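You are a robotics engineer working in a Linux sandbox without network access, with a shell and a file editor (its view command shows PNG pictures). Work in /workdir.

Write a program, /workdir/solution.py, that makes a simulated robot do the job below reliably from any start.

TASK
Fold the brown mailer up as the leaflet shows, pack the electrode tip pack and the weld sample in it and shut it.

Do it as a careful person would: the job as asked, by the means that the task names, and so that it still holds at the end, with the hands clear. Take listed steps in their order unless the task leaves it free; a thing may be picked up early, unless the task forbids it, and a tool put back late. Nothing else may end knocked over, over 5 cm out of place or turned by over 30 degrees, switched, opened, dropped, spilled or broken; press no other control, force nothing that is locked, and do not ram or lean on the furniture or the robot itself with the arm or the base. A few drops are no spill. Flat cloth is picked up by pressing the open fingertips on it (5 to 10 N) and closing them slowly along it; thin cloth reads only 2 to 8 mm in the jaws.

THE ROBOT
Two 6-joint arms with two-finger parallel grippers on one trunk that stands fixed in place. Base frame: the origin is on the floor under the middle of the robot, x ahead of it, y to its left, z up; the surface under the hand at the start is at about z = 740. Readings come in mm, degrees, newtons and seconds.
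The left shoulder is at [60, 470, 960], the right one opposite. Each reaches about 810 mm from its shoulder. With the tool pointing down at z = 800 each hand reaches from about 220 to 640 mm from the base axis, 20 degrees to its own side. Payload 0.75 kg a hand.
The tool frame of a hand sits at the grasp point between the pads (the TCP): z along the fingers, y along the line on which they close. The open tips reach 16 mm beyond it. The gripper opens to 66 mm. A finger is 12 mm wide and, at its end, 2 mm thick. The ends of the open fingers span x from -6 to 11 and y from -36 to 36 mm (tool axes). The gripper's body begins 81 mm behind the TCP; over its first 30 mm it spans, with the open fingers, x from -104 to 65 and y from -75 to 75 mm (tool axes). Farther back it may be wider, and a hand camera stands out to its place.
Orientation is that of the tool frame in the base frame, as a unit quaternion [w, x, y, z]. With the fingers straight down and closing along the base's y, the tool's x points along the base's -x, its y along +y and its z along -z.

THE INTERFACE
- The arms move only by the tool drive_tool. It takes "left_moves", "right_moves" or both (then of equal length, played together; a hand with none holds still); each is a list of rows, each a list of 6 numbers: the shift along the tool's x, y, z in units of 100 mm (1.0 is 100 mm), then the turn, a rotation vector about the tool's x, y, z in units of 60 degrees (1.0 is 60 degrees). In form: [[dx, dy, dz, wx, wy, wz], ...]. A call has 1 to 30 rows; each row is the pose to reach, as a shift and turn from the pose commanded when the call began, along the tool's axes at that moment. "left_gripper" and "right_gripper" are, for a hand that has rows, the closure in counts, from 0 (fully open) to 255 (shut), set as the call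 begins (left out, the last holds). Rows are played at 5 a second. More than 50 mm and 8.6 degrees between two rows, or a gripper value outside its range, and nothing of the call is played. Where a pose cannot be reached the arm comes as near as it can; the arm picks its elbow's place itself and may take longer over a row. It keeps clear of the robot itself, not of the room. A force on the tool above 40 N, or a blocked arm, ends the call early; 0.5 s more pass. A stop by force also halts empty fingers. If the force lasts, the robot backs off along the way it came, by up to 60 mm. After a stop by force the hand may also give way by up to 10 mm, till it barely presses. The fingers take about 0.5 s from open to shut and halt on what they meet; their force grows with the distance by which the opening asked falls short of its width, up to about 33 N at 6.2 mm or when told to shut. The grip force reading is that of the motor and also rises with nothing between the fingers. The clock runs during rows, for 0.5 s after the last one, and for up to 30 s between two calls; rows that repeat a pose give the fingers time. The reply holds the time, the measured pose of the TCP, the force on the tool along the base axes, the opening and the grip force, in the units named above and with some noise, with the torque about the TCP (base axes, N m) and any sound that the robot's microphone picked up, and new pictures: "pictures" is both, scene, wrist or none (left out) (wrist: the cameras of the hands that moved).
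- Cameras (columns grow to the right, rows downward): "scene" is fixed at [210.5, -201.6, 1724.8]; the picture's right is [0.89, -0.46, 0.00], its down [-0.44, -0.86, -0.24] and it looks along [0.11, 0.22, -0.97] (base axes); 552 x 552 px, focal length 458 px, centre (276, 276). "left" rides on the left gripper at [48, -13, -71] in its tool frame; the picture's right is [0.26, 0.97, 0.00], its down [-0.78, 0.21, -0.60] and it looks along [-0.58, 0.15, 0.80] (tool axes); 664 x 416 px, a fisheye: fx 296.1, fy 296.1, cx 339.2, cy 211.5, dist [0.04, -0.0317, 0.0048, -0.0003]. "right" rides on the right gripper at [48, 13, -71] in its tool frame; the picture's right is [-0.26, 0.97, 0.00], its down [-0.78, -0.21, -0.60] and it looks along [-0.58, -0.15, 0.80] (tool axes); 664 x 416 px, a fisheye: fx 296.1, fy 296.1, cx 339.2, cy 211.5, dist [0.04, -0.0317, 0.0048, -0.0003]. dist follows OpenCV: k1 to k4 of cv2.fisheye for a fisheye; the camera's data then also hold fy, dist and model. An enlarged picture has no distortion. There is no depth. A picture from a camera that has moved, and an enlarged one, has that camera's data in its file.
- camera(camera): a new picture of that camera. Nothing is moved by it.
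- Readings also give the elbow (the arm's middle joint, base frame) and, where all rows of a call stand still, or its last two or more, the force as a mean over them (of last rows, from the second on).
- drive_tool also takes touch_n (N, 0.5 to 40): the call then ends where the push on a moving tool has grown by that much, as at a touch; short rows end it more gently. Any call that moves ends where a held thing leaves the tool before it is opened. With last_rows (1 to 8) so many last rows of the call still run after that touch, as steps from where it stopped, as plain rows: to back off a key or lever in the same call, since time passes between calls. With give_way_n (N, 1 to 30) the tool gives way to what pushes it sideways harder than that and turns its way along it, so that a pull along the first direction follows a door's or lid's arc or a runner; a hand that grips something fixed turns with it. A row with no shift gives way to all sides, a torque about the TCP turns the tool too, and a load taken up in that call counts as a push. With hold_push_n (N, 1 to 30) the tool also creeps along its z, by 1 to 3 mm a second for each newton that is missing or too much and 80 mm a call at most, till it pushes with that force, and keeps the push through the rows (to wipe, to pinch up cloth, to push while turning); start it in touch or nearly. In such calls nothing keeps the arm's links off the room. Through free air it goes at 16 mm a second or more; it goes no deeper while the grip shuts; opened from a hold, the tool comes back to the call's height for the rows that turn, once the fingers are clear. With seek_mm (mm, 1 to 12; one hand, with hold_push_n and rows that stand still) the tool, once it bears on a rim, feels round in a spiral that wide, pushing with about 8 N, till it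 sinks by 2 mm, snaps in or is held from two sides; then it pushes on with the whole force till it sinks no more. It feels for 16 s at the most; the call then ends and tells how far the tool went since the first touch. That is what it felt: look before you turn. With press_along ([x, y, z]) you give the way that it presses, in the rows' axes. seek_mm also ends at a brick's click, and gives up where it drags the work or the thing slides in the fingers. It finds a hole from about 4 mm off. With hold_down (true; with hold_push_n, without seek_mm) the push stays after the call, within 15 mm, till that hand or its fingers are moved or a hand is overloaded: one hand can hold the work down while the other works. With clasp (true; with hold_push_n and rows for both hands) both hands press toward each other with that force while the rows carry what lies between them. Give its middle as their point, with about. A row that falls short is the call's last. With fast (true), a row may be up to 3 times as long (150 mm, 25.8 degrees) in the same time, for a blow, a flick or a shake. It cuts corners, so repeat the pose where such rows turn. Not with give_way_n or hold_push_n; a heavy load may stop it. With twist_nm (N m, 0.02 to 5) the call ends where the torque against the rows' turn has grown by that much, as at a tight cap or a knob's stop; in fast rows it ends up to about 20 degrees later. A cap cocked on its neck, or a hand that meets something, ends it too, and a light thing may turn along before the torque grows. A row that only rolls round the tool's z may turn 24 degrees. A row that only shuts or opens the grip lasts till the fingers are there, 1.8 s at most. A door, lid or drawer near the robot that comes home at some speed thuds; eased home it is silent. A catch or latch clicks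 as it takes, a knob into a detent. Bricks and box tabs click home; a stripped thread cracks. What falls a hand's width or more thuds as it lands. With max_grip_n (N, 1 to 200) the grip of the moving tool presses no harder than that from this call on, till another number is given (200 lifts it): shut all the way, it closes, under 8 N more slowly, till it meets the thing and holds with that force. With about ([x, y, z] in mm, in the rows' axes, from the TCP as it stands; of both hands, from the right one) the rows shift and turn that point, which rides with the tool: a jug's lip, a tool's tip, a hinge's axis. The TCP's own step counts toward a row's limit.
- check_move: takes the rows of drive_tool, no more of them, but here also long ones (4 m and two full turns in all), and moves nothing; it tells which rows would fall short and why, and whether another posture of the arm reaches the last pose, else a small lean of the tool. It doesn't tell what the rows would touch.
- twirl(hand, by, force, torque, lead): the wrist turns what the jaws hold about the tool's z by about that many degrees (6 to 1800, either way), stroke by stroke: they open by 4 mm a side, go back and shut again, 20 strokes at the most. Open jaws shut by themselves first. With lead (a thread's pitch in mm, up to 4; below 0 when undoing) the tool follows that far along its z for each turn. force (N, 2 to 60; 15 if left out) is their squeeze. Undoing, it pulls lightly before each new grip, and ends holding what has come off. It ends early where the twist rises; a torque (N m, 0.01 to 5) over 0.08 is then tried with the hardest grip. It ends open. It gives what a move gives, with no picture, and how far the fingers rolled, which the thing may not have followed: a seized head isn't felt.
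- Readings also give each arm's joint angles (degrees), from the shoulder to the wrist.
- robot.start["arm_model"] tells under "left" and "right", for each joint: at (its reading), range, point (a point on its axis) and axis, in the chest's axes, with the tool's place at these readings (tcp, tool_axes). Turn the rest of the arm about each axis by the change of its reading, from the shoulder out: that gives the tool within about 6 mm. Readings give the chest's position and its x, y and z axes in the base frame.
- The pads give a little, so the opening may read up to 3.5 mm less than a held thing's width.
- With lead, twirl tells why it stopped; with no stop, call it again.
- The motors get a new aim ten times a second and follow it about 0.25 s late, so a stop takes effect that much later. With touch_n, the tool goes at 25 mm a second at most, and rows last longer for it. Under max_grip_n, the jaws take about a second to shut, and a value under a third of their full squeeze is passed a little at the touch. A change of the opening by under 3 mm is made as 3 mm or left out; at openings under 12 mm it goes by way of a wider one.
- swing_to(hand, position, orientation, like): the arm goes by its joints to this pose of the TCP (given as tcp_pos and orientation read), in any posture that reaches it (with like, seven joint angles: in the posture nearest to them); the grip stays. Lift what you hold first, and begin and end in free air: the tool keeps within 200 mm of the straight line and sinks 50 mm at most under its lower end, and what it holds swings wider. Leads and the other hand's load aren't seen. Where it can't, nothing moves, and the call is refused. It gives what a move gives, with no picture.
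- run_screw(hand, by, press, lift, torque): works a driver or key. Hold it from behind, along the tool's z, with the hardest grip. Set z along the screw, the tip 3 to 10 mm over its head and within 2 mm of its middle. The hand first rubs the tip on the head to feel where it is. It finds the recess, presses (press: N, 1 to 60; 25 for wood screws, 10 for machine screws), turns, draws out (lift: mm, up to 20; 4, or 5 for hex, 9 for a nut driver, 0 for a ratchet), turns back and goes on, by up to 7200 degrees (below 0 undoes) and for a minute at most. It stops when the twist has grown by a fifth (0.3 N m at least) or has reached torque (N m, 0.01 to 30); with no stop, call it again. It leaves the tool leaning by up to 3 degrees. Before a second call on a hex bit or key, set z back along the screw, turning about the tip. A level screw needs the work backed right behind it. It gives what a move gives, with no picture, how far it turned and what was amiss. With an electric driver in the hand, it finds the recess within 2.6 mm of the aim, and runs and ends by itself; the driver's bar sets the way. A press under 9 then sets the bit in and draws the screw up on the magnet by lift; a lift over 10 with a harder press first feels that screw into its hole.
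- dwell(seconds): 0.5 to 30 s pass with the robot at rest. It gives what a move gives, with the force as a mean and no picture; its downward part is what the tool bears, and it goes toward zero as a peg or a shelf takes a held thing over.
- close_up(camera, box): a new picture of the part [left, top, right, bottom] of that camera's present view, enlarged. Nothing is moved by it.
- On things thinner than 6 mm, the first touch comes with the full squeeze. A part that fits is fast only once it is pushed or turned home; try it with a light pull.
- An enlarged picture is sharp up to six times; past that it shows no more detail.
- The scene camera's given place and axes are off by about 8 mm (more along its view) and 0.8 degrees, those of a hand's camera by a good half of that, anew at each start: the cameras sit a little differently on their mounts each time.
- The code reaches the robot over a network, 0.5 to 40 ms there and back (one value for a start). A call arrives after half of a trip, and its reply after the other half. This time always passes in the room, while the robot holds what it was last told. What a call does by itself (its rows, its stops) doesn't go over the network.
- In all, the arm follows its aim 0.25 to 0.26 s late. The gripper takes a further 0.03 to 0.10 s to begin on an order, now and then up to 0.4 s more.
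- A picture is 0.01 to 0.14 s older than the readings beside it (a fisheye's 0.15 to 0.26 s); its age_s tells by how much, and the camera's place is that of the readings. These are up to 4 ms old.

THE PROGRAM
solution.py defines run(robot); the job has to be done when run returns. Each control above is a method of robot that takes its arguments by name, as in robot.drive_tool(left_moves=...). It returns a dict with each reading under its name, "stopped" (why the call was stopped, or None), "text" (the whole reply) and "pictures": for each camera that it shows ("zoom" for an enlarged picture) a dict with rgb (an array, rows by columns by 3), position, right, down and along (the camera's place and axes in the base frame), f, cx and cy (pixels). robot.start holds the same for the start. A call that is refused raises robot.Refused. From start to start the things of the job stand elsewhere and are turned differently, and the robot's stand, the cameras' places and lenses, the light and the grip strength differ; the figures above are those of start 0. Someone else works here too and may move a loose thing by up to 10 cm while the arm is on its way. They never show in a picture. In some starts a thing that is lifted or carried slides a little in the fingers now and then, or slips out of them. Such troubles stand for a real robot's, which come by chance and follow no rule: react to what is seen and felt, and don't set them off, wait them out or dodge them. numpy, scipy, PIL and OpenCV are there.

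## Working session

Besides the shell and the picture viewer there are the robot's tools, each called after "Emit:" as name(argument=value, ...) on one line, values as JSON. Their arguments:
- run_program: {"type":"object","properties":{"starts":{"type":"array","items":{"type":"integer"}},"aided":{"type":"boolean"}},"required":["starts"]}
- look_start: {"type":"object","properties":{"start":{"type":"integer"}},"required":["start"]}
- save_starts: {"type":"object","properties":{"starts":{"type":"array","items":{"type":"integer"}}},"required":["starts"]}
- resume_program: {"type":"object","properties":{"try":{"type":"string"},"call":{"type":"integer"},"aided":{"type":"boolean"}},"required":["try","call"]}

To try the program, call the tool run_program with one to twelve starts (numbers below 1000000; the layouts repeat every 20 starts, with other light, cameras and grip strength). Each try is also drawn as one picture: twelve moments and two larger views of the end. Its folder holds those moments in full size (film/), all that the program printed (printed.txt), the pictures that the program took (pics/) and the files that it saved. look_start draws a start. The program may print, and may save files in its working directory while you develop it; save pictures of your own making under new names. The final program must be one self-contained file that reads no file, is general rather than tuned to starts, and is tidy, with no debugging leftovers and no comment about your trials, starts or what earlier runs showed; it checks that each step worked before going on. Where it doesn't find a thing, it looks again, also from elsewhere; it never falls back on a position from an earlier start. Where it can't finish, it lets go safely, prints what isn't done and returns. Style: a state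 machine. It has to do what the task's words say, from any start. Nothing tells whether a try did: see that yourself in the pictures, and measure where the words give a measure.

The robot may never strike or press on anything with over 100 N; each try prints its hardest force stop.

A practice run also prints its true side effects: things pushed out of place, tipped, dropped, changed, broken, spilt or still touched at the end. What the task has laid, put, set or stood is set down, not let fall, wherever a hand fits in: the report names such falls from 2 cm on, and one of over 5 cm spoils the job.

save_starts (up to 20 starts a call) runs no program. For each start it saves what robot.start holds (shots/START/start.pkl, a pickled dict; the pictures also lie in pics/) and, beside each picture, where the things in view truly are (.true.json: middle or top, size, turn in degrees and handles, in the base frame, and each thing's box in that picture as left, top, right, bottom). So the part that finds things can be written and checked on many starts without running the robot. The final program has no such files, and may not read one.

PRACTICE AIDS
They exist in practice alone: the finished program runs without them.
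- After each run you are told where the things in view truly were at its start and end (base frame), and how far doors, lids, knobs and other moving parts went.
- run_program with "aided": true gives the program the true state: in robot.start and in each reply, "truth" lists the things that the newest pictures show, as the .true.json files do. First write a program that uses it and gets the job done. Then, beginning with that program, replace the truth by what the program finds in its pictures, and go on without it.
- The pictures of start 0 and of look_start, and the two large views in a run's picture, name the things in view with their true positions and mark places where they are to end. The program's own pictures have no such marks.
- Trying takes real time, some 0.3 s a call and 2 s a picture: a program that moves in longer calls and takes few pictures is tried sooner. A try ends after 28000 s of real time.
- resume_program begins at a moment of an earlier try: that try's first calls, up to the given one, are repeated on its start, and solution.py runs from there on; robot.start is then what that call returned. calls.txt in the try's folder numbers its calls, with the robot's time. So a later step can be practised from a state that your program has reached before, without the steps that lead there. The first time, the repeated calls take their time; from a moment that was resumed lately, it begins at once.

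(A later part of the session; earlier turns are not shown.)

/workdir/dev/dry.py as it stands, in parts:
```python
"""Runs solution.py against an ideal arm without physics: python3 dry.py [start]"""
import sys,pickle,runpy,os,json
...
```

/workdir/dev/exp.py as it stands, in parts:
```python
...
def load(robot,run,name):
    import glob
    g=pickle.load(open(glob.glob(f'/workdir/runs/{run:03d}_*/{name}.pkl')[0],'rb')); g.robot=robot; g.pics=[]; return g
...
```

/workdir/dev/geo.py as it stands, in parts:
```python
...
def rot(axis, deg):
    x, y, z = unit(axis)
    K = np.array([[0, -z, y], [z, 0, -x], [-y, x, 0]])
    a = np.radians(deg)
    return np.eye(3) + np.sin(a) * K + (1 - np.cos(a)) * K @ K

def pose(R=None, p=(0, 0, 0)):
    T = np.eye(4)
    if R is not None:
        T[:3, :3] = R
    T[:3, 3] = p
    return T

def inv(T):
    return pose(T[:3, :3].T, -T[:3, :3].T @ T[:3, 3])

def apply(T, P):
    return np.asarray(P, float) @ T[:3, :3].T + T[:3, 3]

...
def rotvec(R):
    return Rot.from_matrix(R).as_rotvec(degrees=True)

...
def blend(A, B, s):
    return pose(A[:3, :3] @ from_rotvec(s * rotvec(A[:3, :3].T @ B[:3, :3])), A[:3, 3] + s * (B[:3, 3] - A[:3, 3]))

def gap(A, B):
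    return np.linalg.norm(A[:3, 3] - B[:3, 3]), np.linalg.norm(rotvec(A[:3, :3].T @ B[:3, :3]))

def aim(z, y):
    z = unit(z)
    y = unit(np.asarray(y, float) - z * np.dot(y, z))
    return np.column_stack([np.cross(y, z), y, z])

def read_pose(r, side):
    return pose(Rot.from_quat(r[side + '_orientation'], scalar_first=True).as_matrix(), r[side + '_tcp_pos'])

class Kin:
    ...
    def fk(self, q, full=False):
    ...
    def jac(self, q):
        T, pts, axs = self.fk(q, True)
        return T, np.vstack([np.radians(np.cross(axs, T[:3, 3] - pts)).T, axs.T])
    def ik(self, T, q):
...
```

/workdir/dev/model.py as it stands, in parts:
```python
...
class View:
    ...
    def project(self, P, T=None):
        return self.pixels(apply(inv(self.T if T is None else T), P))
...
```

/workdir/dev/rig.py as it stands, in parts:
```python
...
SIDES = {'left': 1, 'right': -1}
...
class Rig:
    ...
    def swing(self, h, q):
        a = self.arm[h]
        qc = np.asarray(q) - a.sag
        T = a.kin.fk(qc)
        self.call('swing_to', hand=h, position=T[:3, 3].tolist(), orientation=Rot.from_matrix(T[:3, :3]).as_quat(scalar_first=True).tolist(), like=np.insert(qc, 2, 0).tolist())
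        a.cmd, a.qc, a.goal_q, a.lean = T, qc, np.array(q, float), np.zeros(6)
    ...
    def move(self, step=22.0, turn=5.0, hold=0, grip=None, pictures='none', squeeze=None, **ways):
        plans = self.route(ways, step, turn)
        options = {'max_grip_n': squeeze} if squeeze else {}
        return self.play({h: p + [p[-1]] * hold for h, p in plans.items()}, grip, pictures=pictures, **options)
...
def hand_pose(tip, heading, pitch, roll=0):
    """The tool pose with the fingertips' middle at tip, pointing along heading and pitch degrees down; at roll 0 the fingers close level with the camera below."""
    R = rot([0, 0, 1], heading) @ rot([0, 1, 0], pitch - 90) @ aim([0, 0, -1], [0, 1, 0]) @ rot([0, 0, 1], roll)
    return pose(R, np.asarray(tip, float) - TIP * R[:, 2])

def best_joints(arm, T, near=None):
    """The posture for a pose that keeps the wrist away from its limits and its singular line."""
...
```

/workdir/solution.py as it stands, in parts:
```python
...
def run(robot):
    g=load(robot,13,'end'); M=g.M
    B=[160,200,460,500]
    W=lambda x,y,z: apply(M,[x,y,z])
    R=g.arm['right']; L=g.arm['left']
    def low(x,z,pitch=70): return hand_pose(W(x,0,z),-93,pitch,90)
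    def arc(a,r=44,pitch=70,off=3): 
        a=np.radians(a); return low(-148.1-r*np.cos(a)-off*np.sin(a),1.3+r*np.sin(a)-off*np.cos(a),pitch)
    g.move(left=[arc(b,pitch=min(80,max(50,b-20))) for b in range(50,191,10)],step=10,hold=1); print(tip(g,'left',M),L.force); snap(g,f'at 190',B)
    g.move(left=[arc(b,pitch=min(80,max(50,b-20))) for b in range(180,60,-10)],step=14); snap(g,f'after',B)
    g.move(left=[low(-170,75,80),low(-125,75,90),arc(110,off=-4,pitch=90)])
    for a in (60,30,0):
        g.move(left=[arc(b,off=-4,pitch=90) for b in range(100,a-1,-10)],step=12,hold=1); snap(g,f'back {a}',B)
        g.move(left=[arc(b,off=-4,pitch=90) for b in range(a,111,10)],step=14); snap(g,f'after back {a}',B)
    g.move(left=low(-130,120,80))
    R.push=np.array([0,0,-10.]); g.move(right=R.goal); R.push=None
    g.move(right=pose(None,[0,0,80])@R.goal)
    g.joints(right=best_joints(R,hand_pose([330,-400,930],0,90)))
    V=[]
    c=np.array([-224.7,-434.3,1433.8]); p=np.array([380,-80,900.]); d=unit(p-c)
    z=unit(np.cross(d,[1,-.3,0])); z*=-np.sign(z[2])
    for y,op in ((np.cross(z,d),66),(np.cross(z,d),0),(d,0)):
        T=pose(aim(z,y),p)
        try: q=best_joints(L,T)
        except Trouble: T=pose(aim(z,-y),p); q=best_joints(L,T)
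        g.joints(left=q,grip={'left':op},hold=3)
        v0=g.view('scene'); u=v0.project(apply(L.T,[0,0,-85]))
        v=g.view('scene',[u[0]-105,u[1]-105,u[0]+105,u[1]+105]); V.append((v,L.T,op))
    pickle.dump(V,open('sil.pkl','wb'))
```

```bash
cd /workdir; python3 - <<'E'
s=open('solution.py').read()
s=s.replace("g.move(left=[low(-170,75,80),low(-125,75,90),arc(110,off=-4,pitch=90)])","g.move(left=low(-170,85,60)); g.swing('left',best_joints(L,hand_pose(W(-125,0,100),-93,90,-90)))\n    low=lambda x,z,pitch:hand_pose(W(x,0,z),-93,pitch,-90)\n    g.move(left=arc(110,off=-4,pitch=90))")
open('solution.py','w').write(s)
E
cd dev; python3 dry.py 2>&1 | tail
```

```text
dry time 46 {'left': (array([  33.,   20.,   60., -170.,   31., -113.]), array([ 53.,  47., 121.,  49.,  61.,  50.])), 'right': (array([  15.,  -11.,  120.,   -0.,   28., -138.]), array([ 40.,  33., 124.,  91.,  65.,  11.]))}
```

Emit:
resume_program(try="013_start1", call=56, aided=true)

```text
start 1: the program ran to its end; ended at 195 s after 32 calls; force stops 0; side effects: none; picture: runs/014_start1/film.png
truly, at the start (base frame, mm): brown mailer middle [335.0, -42.0, 741.0], turned -93.0 degrees; electrode tip pack middle [312.0, -290.0, 748.0], turned -22.0 degrees; brown mailer inside top [339.0, -42.0, 743.0], turned -93.0 degrees; weld sample middle [484.0, 195.0, 748.0], turned 118.0 degrees; brown mailer right back ear middle [404.0, -145.0, 741.0], turned to 0.0 degrees (shut 90.0, open 0.0); brown mailer right inner wall middle [327.0, -218.0, 741.0], turned to -0.0 degrees (shut 90.0, open 0.0); brown mailer right wall top middle [328.0, -187.0, 741.0], turned to -0.0 degrees (shut 90.0, open 0.0); brown mailer right lid wing middle [480.0, -142.0, 741.0],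 turned to 0.0 degrees (shut 90.0, open 0.0); brown mailer right outer wall middle [330.0, -154.0, 741.0], turned to -0.0 degrees (shut 90.0, open 0.0); brown mailer back wall middle [411.0, -45.0, 741.0], turned to -0.0 degrees (shut 90.0, open 0.0); brown mailer lid middle [484.0, -49.0, 741.0], turned to -0.0 degrees (shut 90.0, open 0.0); brown mailer right front ear middle [257.0, -138.0, 741.0], turned to -0.0 degrees (shut 90.0, open 0.0); brown mailer tuck flap middle [554.0, -52.0, 741.0], turned to -0.0 degrees (shut 90.0, open 0.0); brown mailer left front ear middle [266.0, 61.0, 741.0], turned to -0.0 degrees (shut 90.0, open 0.0); brown mailer left outer wall middle [340.0, 71.0, 741.0], turned to -0.0 degrees (shut 90.0, open 0.0); brown mailer left wall top middle [342.0, 103.0, 741.0], turned to -0.0 degrees (shut 90.0, open 0.0)
truly, at the end (base frame, mm): brown mailer middle [334.0, -43.0, 742.0], turned -94.0 degrees; electrode tip pack middle [312.0, -290.0, 748.0], turned -22.0 degrees; brown mailer inside top [338.0, -43.0, 743.0], turned -94.0 degrees; weld sample middle [484.0, 195.0, 748.0], turned 118.0 degrees; brown mailer back wall middle [409.0, -48.0, 742.0], turned to 0.0 degrees (shut 90.0, open 0.0); brown mailer right back ear middle [401.0, -147.0, 742.0], turned to 0.1 degrees (shut 90.0, open 0.0); brown mailer right outer wall middle [326.0, -155.0, 742.0], turned to 0.1 degrees (shut 90.0, open 0.0); brown mailer lid middle [483.0, -52.0, 742.0], turned to -0.0 degrees (shut 90.0, open 0.0); brown mailer right lid wing middle [476.0, -145.0, 742.0], turned to 0.0 degrees (shut 90.0, open 0.0); brown mailer right wall top middle [324.0, -187.0, 742.0], turned to -0.0 degrees (shut 90.0, open 0.0); brown mailer front wall middle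 [259.0, -38.0, 742.0], turned to 0.0 degrees (shut 90.0, open 0.0); brown mailer left back ear middle [414.0, 52.0, 742.0], turned to 0.0 degrees (shut 90.0, open 0.0); brown mailer right front ear middle [253.0, -138.0, 742.0], turned to 0.1 degrees (shut 90.0, open 0.0); brown mailer right inner wall middle [322.0, -219.0, 742.0], turned to -0.0 degrees (shut 90.0, open 0.0); brown mailer left outer wall middle [341.0, 70.0, 742.0], turned to 0.1 degrees (shut 90.0, open 0.0); brown mailer left lid wing middle [488.0, 40.0, 742.0], turned to -0.0 degrees (shut 90.0, open 0.0)
truly, parts that move: brown mailer right back ear turns from 90 (shut) to 0 (open) degrees: 0 at the start, 0 to 0.1 on the way, 0.1 at the end; brown mailer right inner wall turns from 90 (shut) to 0 (open) degrees: -0 at the start, -0 to -0 on the way, -0 at the end; brown mailer right wall top turns from 90 (shut) to 0 (open) degrees: -0 at the start, -0 to -0 on the way, -0 at the end; brown mailer right lid wing turns from 90 (shut) to 0 (open) degrees: 0 at the start, 0 to 0 on the way, 0 at the end; brown mailer right outer wall turns from 90 (shut) to 0 (open) degrees: -0 at the start, -0 to 0.1 on the way, 0.1 at the end; brown mailer back wall turns from 90 (shut) to 0 (open) degrees: -0 at the start, -0 to -0 on the way, 0 at the end; brown mailer lid turns from 90 (shut) to 0 (open) degrees: -0 at the start, -0 to -0 on the way, -0 at the end; brown mailer right front ear turns from 90 (shut) to 0 (open) degrees: -0 at the start, -0 to 0.1 on the way, 0.1 at the end
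[-102.3    2.2    5.4] [-8.4 16.6 18.4]
[58] at 190 M=[334.0, -43.0, 741.0],-94.0,0 Linnerwall=154 Lwalltop=26
[60] after M=[334.0, -43.0, 741.0],-94.0,0 Linnerwall=87 Lwalltop=10
[65] back 60 M=[334.0, -43.0, 741.0],-94.0,0 Linnerwall=54 Lwalltop=6
[67] after back 60 M=[334.0, -43.0, 741.0],-94.0,0 Linnerwall=69 Lwalltop=6
[69] back 30 M=[334.0, -43.0, 741.0],-94.0,0 Linnerwall=28 Lwalltop=3
[71] after back 30 M=[334.0, -43.0, 741.0],-94.0,0 Linnerwall=56 Lwalltop=6
[73] back 0 M=[334.0, -43.0, 741.0],-94.0,0 Lwalltop=2
[75] after back 0 M=[334.0, -43.0, 741.0],-94.0,0 Linnerwall=28 Lwalltop=6
```

```bash
cd /workdir/dev; cat > sil.py <<'E'
from exp import *
V=pickle.load(open('../runs/014_start1/sil.pkl','rb')); ims=[]
for k,(v,T,op) in enumerate(V):
    s=3; us=np.arange(-120,120,1/s); zs=np.arange(-220,40,1/s)
    U,Z=np.meshgrid(us,zs); P=np.stack([U*(k==2),U*(k<2),Z],-1)
    uv=v.project(apply(T,P)).astype('f4'); im=cv2.remap(v.rgb[...,::-1].copy(),uv[...,0],uv[...,1],cv2.INTER_CUBIC)
    im=(255*(im/255.)**.55).astype(np.uint8); o=im.copy()
    for u in range(-120,121,20): cv2.line(o,((u+120)*s,0),((u+120)*s,999),(0,255,255),1); cv2.putText(im,str(u),((u+120)*s,12),0,.4,(0,0,255))
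    for z in range(-220,41,20): cv2.line(o,(0,(z+220)*s),(999,(z+220)*s),(0,255,255),1); cv2.putText(im,str(z),(0,(z+220)*s),0,.4,(0,0,255))
    ims.append(cv2.addWeighted(im,.75,o,.25,0))
cv2.imwrite('../view/b.png',np.hstack(ims))
E
python3 sil.py
```

```text
(no output)
```

View /workdir/view/b.png

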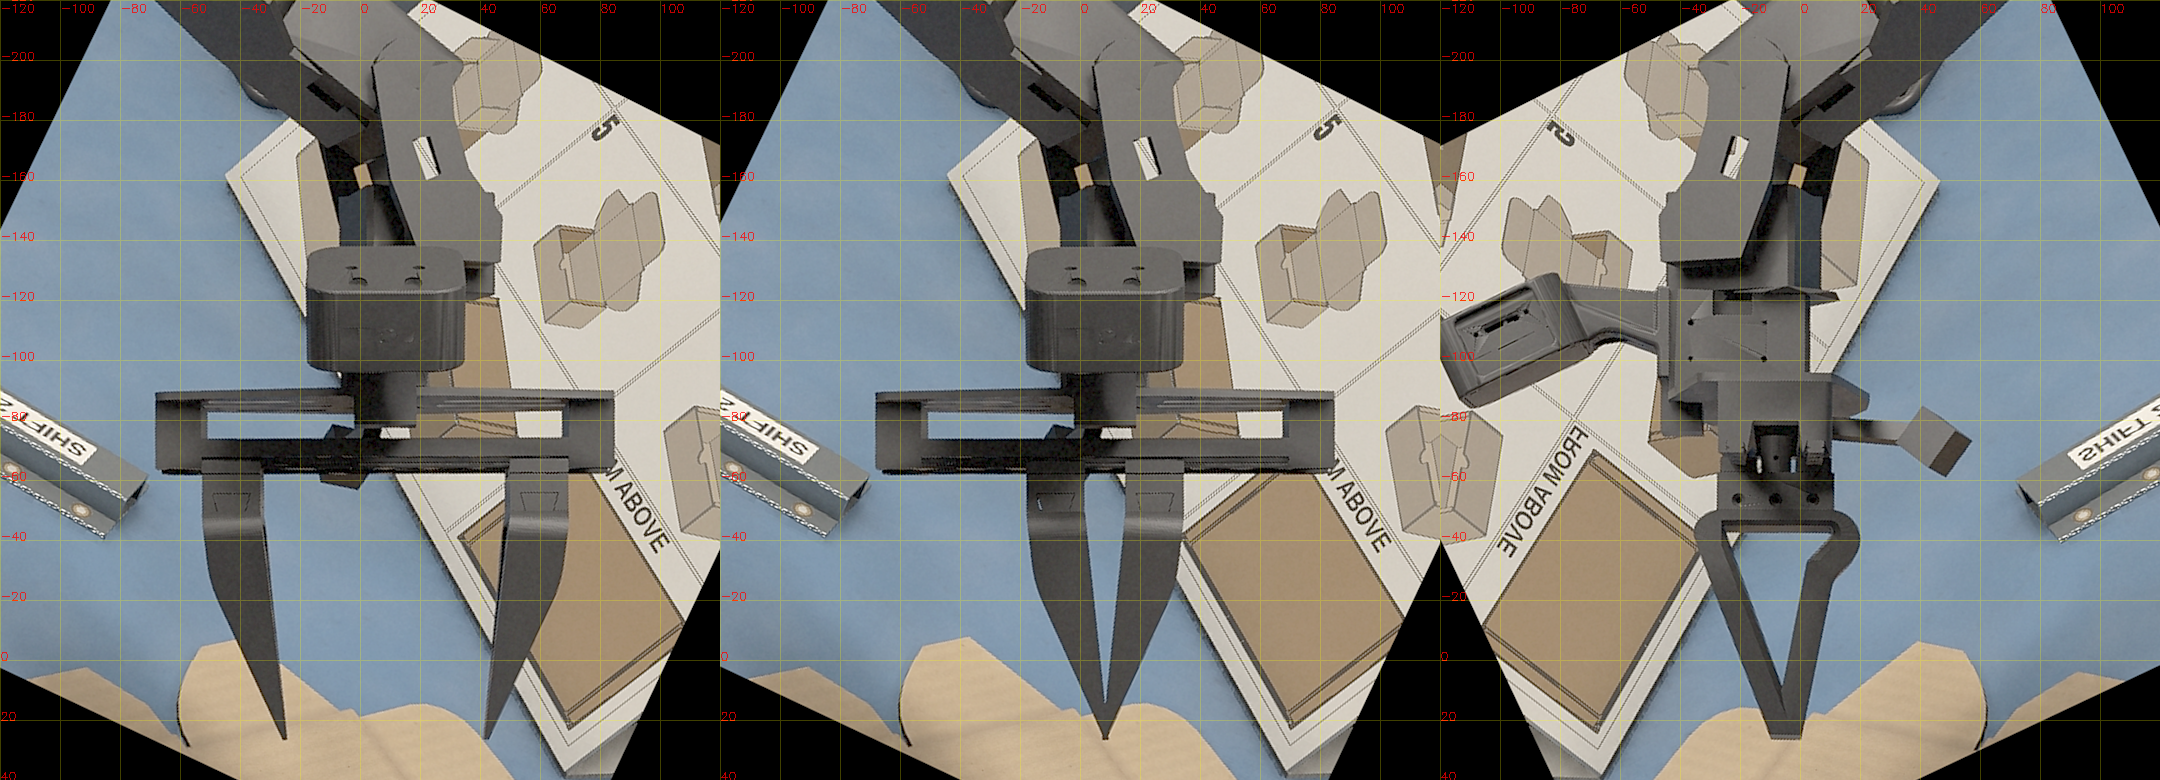

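```bash
cd /workdir; tail -32 runs/014_start1/calls.txt | tr '\n' ';'; python3 - <<'E'
import sys; sys.path.insert(0,'dev')
from exp import *
g=pickle.load(open('runs/013_start1/end.pkl','rb')); print(); print(g.reply['text']); print([k for k in g.reply])
for h in SIDES: a=g.arm[h]; print(a.offset,a.mount,a.kin.point,a.kin.axis,a.kin.range,sep='\n')
E
grep -h -i -E "stopped|reach|sound|clear" runs/*/printed.txt | sort | uniq -c | sort -rn | head -12 | cut -c1-400
```

```text
57 147.8 s drive_tool;58 147.9 s close_up;59 151.7 s drive_tool;60 151.7 s close_up;61 152.9 s drive_tool;62 156.4 s swing_to;63 157.6 s drive_tool;64 159.4 s drive_tool;65 159.4 s close_up;66 161.2 s drive_tool;67 161.3 s close_up;68 163.7 s drive_tool;69 163.7 s close_up;70 166.1 s drive_tool;71 166.2 s close_up;72 169.2 s drive_tool;73 169.2 s close_up;74 172.3 s drive_tool;75 172.3 s close_up;76 173.8 s drive_tool;77 174.5 s drive_tool;78 175.9 s drive_tool;79 181.5 s drive_tool;80 188.2 s drive_tool;81 188.2 s camera;82 188.2 s close_up;83 189.7 s drive_tool;84 189.7 s camera;85 189.8 s close_up;86 194.4 s drive_tool;87 194.4 s camera;88 194.5 s close_up;
time: 143.4
left_tcp_pos: [343.4, 156.1, 779.0]
left_orientation: [0.345, 0.938, -0.016, -0.014]
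left_wrist_force: [-0.4, 0.1, 1.3]
left_mean force: [-0.01, -0.65, 2.99]
left_wrist_torque: [0.04, -0.06, 0.02]
left_opening: 0.0
left_grip_force: 21.9
left_joint angles: [32.4, 29.2, 0.0, 121.6, -99.6, -35.0, -40.8]
left_elbow: [227.0, 363.8, 1192.9]
right_tcp_pos: [330.8, -120.9, 758.9]
right_orientation: [-0.249, 0.688, -0.644, -0.223]
right_wrist_force: [2.9, 0.5, 25.2]
right_mean force: [2.94, 0.82, 24.89]
right_wrist_torque: [0.12, -0.03, -0.07]
right_opening: 0.0
right_grip_force: 19.6
right_joint angles: [39.8, 32.6, 0.0, 120.2, 91.6, 28.4, -138.6]
right_elbow: [222.9, -334.9, 1181.3]
chest position: [-0.2, 0.0, 960.0]
chest axes: [[1.0, 0.0, 0.0002], [0.0, 1.0, -0.0001], [-0.0002, 0.0001, 1.0]]
['stopped', 'text', 'time', 'left_tcp_pos', 'left_orientation', 'left_wrist_force', 'left_mean force', 'left_wrist_torque', 'left_opening', 'left_grip_force', 'left_joint angles', 'left_elbow', 'right_tcp_pos', 'right_orientation', 'right_wrist_force', 'right_mean force', 'right_wrist_torque', 'right_opening', 'right_grip_force', 'right_joint angles', 'right_elbow', 'chest position', 'chest axes', 'truth']
[ 0.5  0.4 -0.6 -1.1  0.4  0.7]
[[  0.3  -0.8  -0.6  43.5]
 [  1.    0.2   0.2  -9.3]
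 [ -0.   -0.6   0.8 -73.8]
 [  0.    0.    0.    1. ]]
[[  60.2  469.9  911.9]
 [  60.2  469.9  960. ]
 [ 137.3  331.4 1221.6]
 [ 233.8  158.4 1249.5]
 [ 281.9   72.  1263.4]
 [ 281.2   73.3 1158.7]]
[[ 0.   0.  -1. ]
 [ 0.9  0.5  0. ]
 [ 0.9  0.5  0. ]
 [-0.5  0.9 -0.1]
 [ 0.9  0.5  0. ]
 [ 0.  -0.   1. ]]
[[-175.  175.]
 [-104.   70.]
 [   2.  178.]
 [-175.  175.]
 [-105.  126.]
 [-175.  175.]]
[-0.3  0.4 -0.5  0.2  1.2  3.3]
[[ -0.3  -0.8  -0.6  38.4]
 [  1.   -0.2  -0.2  16.3]
 [ -0.   -0.6   0.8 -56. ]
 [  0.    0.    0.    1. ]]
[[  59.8 -470.1  912. ]
 [  59.8 -470.1  960. ]
 [ 180.4 -383.5 1227.4]
 [ 340.  -268.8 1189.8]
 [ 419.8 -211.6 1171.1]
 [ 418.8 -212.5 1066.4]]
[[ 0.   0.   1. ]
 [-0.6  0.8  0. ]
 [-0.6  0.8  0. ]
 [ 0.8  0.6 -0.2]
 [-0.6  0.8 -0. ]
 [-0.  -0.  -1. ]]
[[-175.  175.]
 [-104.   70.]
 [   2.  178.]
 [-175.  175.]
 [-105.  126.]
 [-175.  175.]]
      2     raise Trouble('the move was cut short: ' + ' '.join(l for l in r['text'].split('\n') if 'stopped' in l or 'reach' in l))
      1 {'stopped': None, 'text': 'taken', 'taken': '', 'pictures': {'right': {'position': array([ 348.7, -190. ,  837.3]), 'right': array([ 0.2539,  0.9667, -0.0318]), 'down': array([ 0.7927, -0.1891,  0.5796]), 'along': array([ 0.5543, -0.1724, -0.8143]), 'f': 296.1, 'cx': 339.2, 'cy': 211.5, 'fy': 296.1, 'dist': array([ 0.04  , -0.0317,  0.0048, -0.0003]), 'model': 'fisheye', 'age_s': 0.244, 'r
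      1 {'stopped': None, 'text': 'left hand would fall short: row 3 (row 3: joint 2 at its end (1 is at the shoulder); short by 344.0 mm and 0.0 degrees; no clear posture reaches the last pose from here)', 'left hand would fall short': 'row 3 (row 3: joint 2 at its end (1 is at the shoulder); short by 344.0 mm and 0.0 degrees; no clear posture reaches the last pose from here)', 'pictures': {}} 2.
      1 {'stopped': None, 'text': "time: 1.7\nleft_tcp_pos: [280.7, 75.2, 969.1]\nleft_orientation: [-0.001, 0.001, 1.0, 0.003]\nleft_wrist_force: [2.1, -3.7, 3.4]\nleft_wrist_torque: [0.15, 0.16, 0.0]\nleft_opening: 0.0\nleft_grip_force: 21.8\nleft_joint angles: [60.8, 20.0, 0.0, 80.1, -0.1, 80.3, 60.7]\nleft_elbow: [137.1, 332.0, 1222.1]\nright_tcp_pos: [418.1, -212.7, 971.0]\nright_orientation:
      1 stopped in row 16 (right hand): the force on the tool changed by as much as was asked; the commanded pose now lies on the row's line, as far along as the tool got 22.497931241989136
      1 rig.Trouble: the move was cut short: stopped in row 2 (left hand): the force on the tool passed its limit at 40 N (the readings are from after the stop); the commanded pose is now the measured one
      1 rig.Trouble: the move was cut short: stopped in row 13 (left hand): the force on the tool passed its limit at 40 N (the readings are from after the stop); the commanded pose is now the measured one
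      1 rig.Trouble: the left hand cannot reach [300. 264. 765.] (joints [  32.   18.  136.   36.   22. -176.], short by 14)
      1 dict_keys(['stopped', 'text', 'time', 'left_tcp_pos', 'left_orientation', 'left_wrist_force', 'left_wrist_torque', 'left_opening', 'left_grip_force', 'left_joint angles', 'left_elbow', 'right_tcp_pos', 'right_orientation', 'right_wrist_force', 'right_wrist_torque', 'right_opening', 'right_grip_force', 'right_joint angles', 'right_elbow', 'chest position', 'chest axes', 'truth', 'pictures',
      1     raise Trouble(f'the {h} hand cannot reach {w[k][:3, 3].round()} (joints {q.round()}, short by {err:.0f})')
```

```bash
mkdir -p /workdir/old && cp -r /workdir/dev/* /workdir/old/ && cd /workdir/dev && rm an*.py raw.py && cat > rig.py <<'E'
from model import *

# ---------------------------------------------------------------- arms

SIDES = {'left': 1, 'right': -1}
TIP = 16.0
OPEN = 66.0
TABLE = 740.0


class Trouble(Exception):
    """A step did not do what it should."""


class Arm:
    """One arm: its calibrated kinematics and the command that its soft joints follow."""

    STIFFNESS = np.array([2.5, 4.6, 4.2, 0.7, 2.0, 0.3])
    SAG = np.array([0, 1.2, 0.42, 0, 0.1, 0])
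    PLAY = np.array([0.2, 1.12, 0.6, 0.35, 0.28, 0.35])
    REVERSAL = np.array([0.06, 0.1, 0.1, 0.3, 0.3, 0.3])
    WRISTS = [(q4, q5, q6) for q4, q5 in ((0, 60), (90, 40), (-90, 40), (0, -40), (90, -40), (-90, -40))
              for q6 in (-130, 0, 130)]

    def __init__(self, start, side):
        self.side, self.kin = side, Kin(start, side)
        self.offset = np.zeros(6)
        self.mount = np.eye(4)
        self.sag, self.play = self.SAG.copy(), self.PLAY.copy()
        self.push = np.zeros(3)
        self.update(start)
        self.resume()

    def update(self, reply):
        self.read = read_pose(reply, self.side)
        self.q, _ = self.kin.ik(self.read, np.array(reply[self.side + '_joint angles'])[Kin.USED])
        self.opening = reply[self.side + '_opening']
        self.force = np.array(reply.get(self.side + '_mean force', reply[self.side + '_wrist_force']))

    def resume(self):
        """Takes the measured pose for the commanded one, as the robot does after a stop."""
        self.cmd, self.goal_q = self.read, self.q.copy()
        self.drift, self.load = np.zeros(6), np.zeros(3)

    @property
    def T(self):
        return self.kin.fk(self.q + self.offset)

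    @property
    def goal(self):
        return self.kin.fk(self.goal_q + self.offset)

    def solve(self, T, seed):
        q, err = self.kin.ik(T, seed + self.offset)
        return q - self.offset, err

    def track(self, poses, q):
        """The joint goals for poses that follow each other closely, or None if the arm cannot keep to them."""
        out = []
        for T in poses:
            new, err = self.solve(T, q)
            if err > 1 or np.abs(new - q).max() > 30:
                return None
            out.append(q := new)
        return out

    def posture(self, way):
        """The posture at the start of a way from which all of it stays clear of joint limits and of the straight wrist."""
        poses = [T for A, B in zip(way, way[1:]) for T in between(A, B, count(A, B, 40, 8))]
        tried, ranked = [], []
        for wrist in self.WRISTS:
            q, err = self.solve(way[0], np.r_[50, 30, 90, wrist])
            if err > 0.5 or any(np.abs(q - other).max() < 5 for other in tried):
                continue
            tried.append(q)
            rest = self.track(poses, q)
            if rest is not None:
                Q = np.array([q] + rest)
                room = min((Q - self.kin.range[:, 0]).min(), (self.kin.range[:, 1] - Q).min(), np.abs(Q[:, 4]).min() - 9)
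                if room > 2:
                    ranked.append((np.abs(q - self.goal_q)[3:].max() / 40 + 3 * (q[4] < 0) - min(room, 14), q))
        if not ranked:
            raise Trouble(f'the {self.side} hand cannot follow the way from {way[0][:3, 3].round()}')
        return min(ranked, key=lambda entry: entry[0])[1]

    def commands(self, goals):
        """The poses to command so that sagging, sticky joints reach these goals and press with the wanted push."""
        out, last = [], self.q
        for q in goals:
            self.drift = np.clip(self.drift + (q - last) / self.REVERSAL, -1, 1)
            self.load = self.load + np.clip(self.push - self.load, -5, 5)
            wind = np.degrees(self.kin.jac(q)[1][:3]).T @ self.load / 1000 / self.STIFFNESS
            out.append(self.kin.fk(q - self.sag + self.play * self.drift + wind))
            last = q
        return out


class Rig:
    """The robot's controls, in terms of true poses of its hands."""

    def __init__(self, robot):
        self.robot = robot
        self.arm = {h: Arm(robot.start, h) for h in SIDES}
        self.heard = []

    def call(self, name, **args):
        try:
            reply = getattr(self.robot, name)(**args)
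        except self.robot.Refused as refusal:
            raise Trouble(f'{name} was refused: {refusal}') from None
        if 'left_tcp_pos' in reply:
            for arm in self.arm.values():
                arm.update(reply)
        self.heard += [line for line in reply['text'].split('\n') if 'sound' in line]
        return reply

    def swing(self, h, q):
        """Takes a free hand to a posture by its joints."""
        arm = self.arm[h]
        aim_q = q - arm.sag
        T = arm.kin.fk(aim_q)
        reply = self.call('swing_to', hand=h, position=T[:3, 3].tolist(), like=np.insert(aim_q, 2, 0).tolist(),
                          orientation=Rot.from_matrix(T[:3, :3]).as_quat(scalar_first=True).tolist())
        arm.resume()
        if reply['stopped']:
            raise Trouble(f'the {h} arm was stopped: {reply["stopped"]}')
        arm.cmd, arm.goal_q = T, q

    def play(self, h, goals, grip=None, pictures='none', **options):
        """Plays joint goals, one a row."""
        arm = self.arm[h]
        if grip is not None:
            options[h + '_gripper'] = int(np.clip(round(255 * (1 - grip / OPEN)), 0, 255))
        for i in range(0, len(goals), 30):
            part = goals[i:i + 30]
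            poses = arm.commands(part)
            steps = [inv(arm.cmd) @ T for T in poses]
            options[h + '_moves'] = [np.r_[D[:3, 3] / 100, rotvec(D[:3, :3]) / 60].tolist() for D in steps]
            reply = self.call('drive_tool', pictures=pictures if i + 30 >= len(goals) else 'none', **options)
            arm.cmd, arm.goal_q = poses[-1], part[-1]
            if reply['stopped'] or 'out of reach' in reply['text']:
                arm.resume()
                told = [line for line in reply['text'].split('\n') if 'stopped' in line or 'reach' in line]
                raise Trouble('a move was cut short: ' + ' '.join(told))
        return reply

    def move(self, h, *way, step=22.0, turn=5.0, rest=0, **options):
        """Goes along straight lines through the poses; step and turn are the most per row, rest adds rows that stand still."""
        arm = self.arm[h]
        way = [arm.goal, *way]
        goals = arm.track([T for A, B in zip(way, way[1:]) for T in between(A, B, count(A, B, step, turn))], arm.goal_q)
        if goals is None:
            raise Trouble(f'the {h} hand cannot reach {way[-1][:3, 3].round()}')
        goals = goals or [arm.goal_q]
        return self.play(h, goals + goals[-1:] * rest, **options)

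    def press(self, h, newtons):
        """Makes a hand press down where it stands, or with 0 stop pressing."""
        arm = self.arm[h]
        arm.push = np.array([0, 0, -newtons], float)
        self.move(h, rest=int(np.abs(arm.push - arm.load).max() / 5))

    def view(self, camera, box=None):
        if box is None:
            return View(self.call('camera', camera=camera)['pictures'][camera])
        return View(self.call('close_up', camera=camera, box=[int(b) for b in box])['pictures']['zoom'])


def count(A, B, step, turn):
    return max(1, int(np.ceil(max(np.array(gap(A, B)) / [step, turn]) - 1e-3)))


def between(A, B, n):
    return [blend(A, B, i / n) for i in range(1, n + 1)]


def hand_pose(h, frame, u, v, z, lean=0, roll=0, turn=0, back=0, finger=0):
    """A pose of a hand in a frame on the table; the two hands mirror each other.

    The middle between the fingertips is u ahead, v to the hand's own side and z up. The hand leans outward by lean and
    toward the robot by back, and turn swings it about the upright. At roll 0 its camera is outside and it closes along u.
    With finger, the point that far outward along the closing line is placed instead of the middle.
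    """
    k = SIDES[h]
    R = (rot([0, 0, 1], k * turn) @ rot([0, 1, 0], -back) @ rot([1, 0, 0], -k * lean)
         @ aim([0, 0, -1], [k, 0, 0]) @ rot([0, 0, 1], k * roll))
    outward = R[:, 1] * np.sign(k * R[1, 1] - R[2, 1])
    return frame @ pose(R, np.array([u, k * v, z]) - TIP * R[:, 2] - finger * outward)
E
cat > probe.py <<'E'
from rig import *
import pickle
np.set_printoptions(precision=0,suppress=True,linewidth=200)
s=pickle.load(open('../shots/1/start.pkl','rb')); a=Arm(s,'left'); F=pose(None,[380,0,740])
for roll in (0,90,180,-90):
  for back in (0,12):
    print('roll',roll,'back',back)
    for lean in (0,15,30,45,60):
        T=hand_pose('left',F,-10,80,40,lean,roll,back=back); S=[]
        for w in a.WRISTS:
            q,e=a.solve(T,np.r_[50,30,90,w])
            if e<.5 and not any(abs(q-o).max()<5 for o in S): S.append(q)
        print('  ',lean,*[q[3:] for q in sorted(S,key=lambda q:-q[4])])
print(hand_pose('left',F,0,0,0,0,0).round(1),hand_pose('right',F,0,0,0,30,90).round(1))
E
python3 probe.py
```

```text
roll 0 back 0
   0 [ -0.  59. -38.]
   15 [ 15.  42. -53.] [-165.  -42.  127.]
   30 [ 46.  31. -85.] [-134.  -31.   95.]
   45 [  84.   34. -125.] [-96. -34.  55.]
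   60 [ 105.   49. -150.] [-75. -49.  30.]
roll 0 back 12
   0 [-13.  49. -26.] [167. -49. 154.]
   15 [  0.  29. -41.]
   30 [ 51.  16. -94.] [-129.  -16.   86.]
   45 [ 105.   27. -152.] [-75. -27.  28.]
   60 [ 118.   47. -170.] [-62. -47.  10.]
roll 90 back 0
   0 [  -0.   59. -128.]
   15 [  15.   42. -143.] [-165.  -42.   37.]
   30 [  46.   31. -175.] [-134.  -31.    5.]
   45 [ 84.  34. 145.] [-96. -34. -35.]
   60 [105.  49. 120.] [-75. -49. -60.]
roll 90 back 12
   0 [ -13.   49. -116.] [167. -48.  64.]
   15 [   0.   28. -131.]
   30 [-128.  -16.   -4.]
   45 [105.  27. 118.] [-74. -27. -62.]
   60 [118.  47. 100.] [-62. -47. -80.]
roll 180 back 0
   0 [  0.  59. 141.]
   15 [ 15.  42. 127.] [-165.  -42.  -53.]
   30 [46. 31. 95.] [-134.  -31.  -85.]
   45 [84. 34. 55.] [ -96.  -34. -125.]
   60 [105.  49.  30.] [ -75.  -49. -150.]
roll 180 back 12
   0 [-13.  48. 154.] [167. -48. -26.]
   15 [  1.  28. 139.]
   30 [52. 16. 86.] [-128.  -16.  -94.]
   45 [105.  27.  28.] [ -74.  -27. -152.]
   60 [118.  47.  10.] [ -62.  -47. -170.]
roll -90 back 0
   0 [ 0. 59. 51.]
   15 [15. 42. 37.] [-165.  -42. -143.]
   30 [46. 31.  5.] [-134.  -31. -175.]
   45 [ 84.  34. -35.] [-96. -34. 145.]
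   60 [105.  49. -60.] [-75. -49. 120.]
roll -90 back 12
   0 [-13.  49.  64.] [ 167.  -49. -116.]
   15 [ 1. 28. 49.]
   30 [52. 16. -4.]
   45 [105.  27. -62.] [-75. -27. 118.]
   60 [118.  47. -80.] [-62. -47. 100.]
[[  0.   1.   0. 380.]
 [  1.   0.   0.   0.]
 [  0.   0.  -1. 756.]
 [  0.   0.   0.   1.]] [[  1.  -0.   0. 380.]
 [ -0.  -1.   0.  -8.]
 [ -0.  -0.  -1. 754.]
 [  0.   0.   0.   1.]]
```

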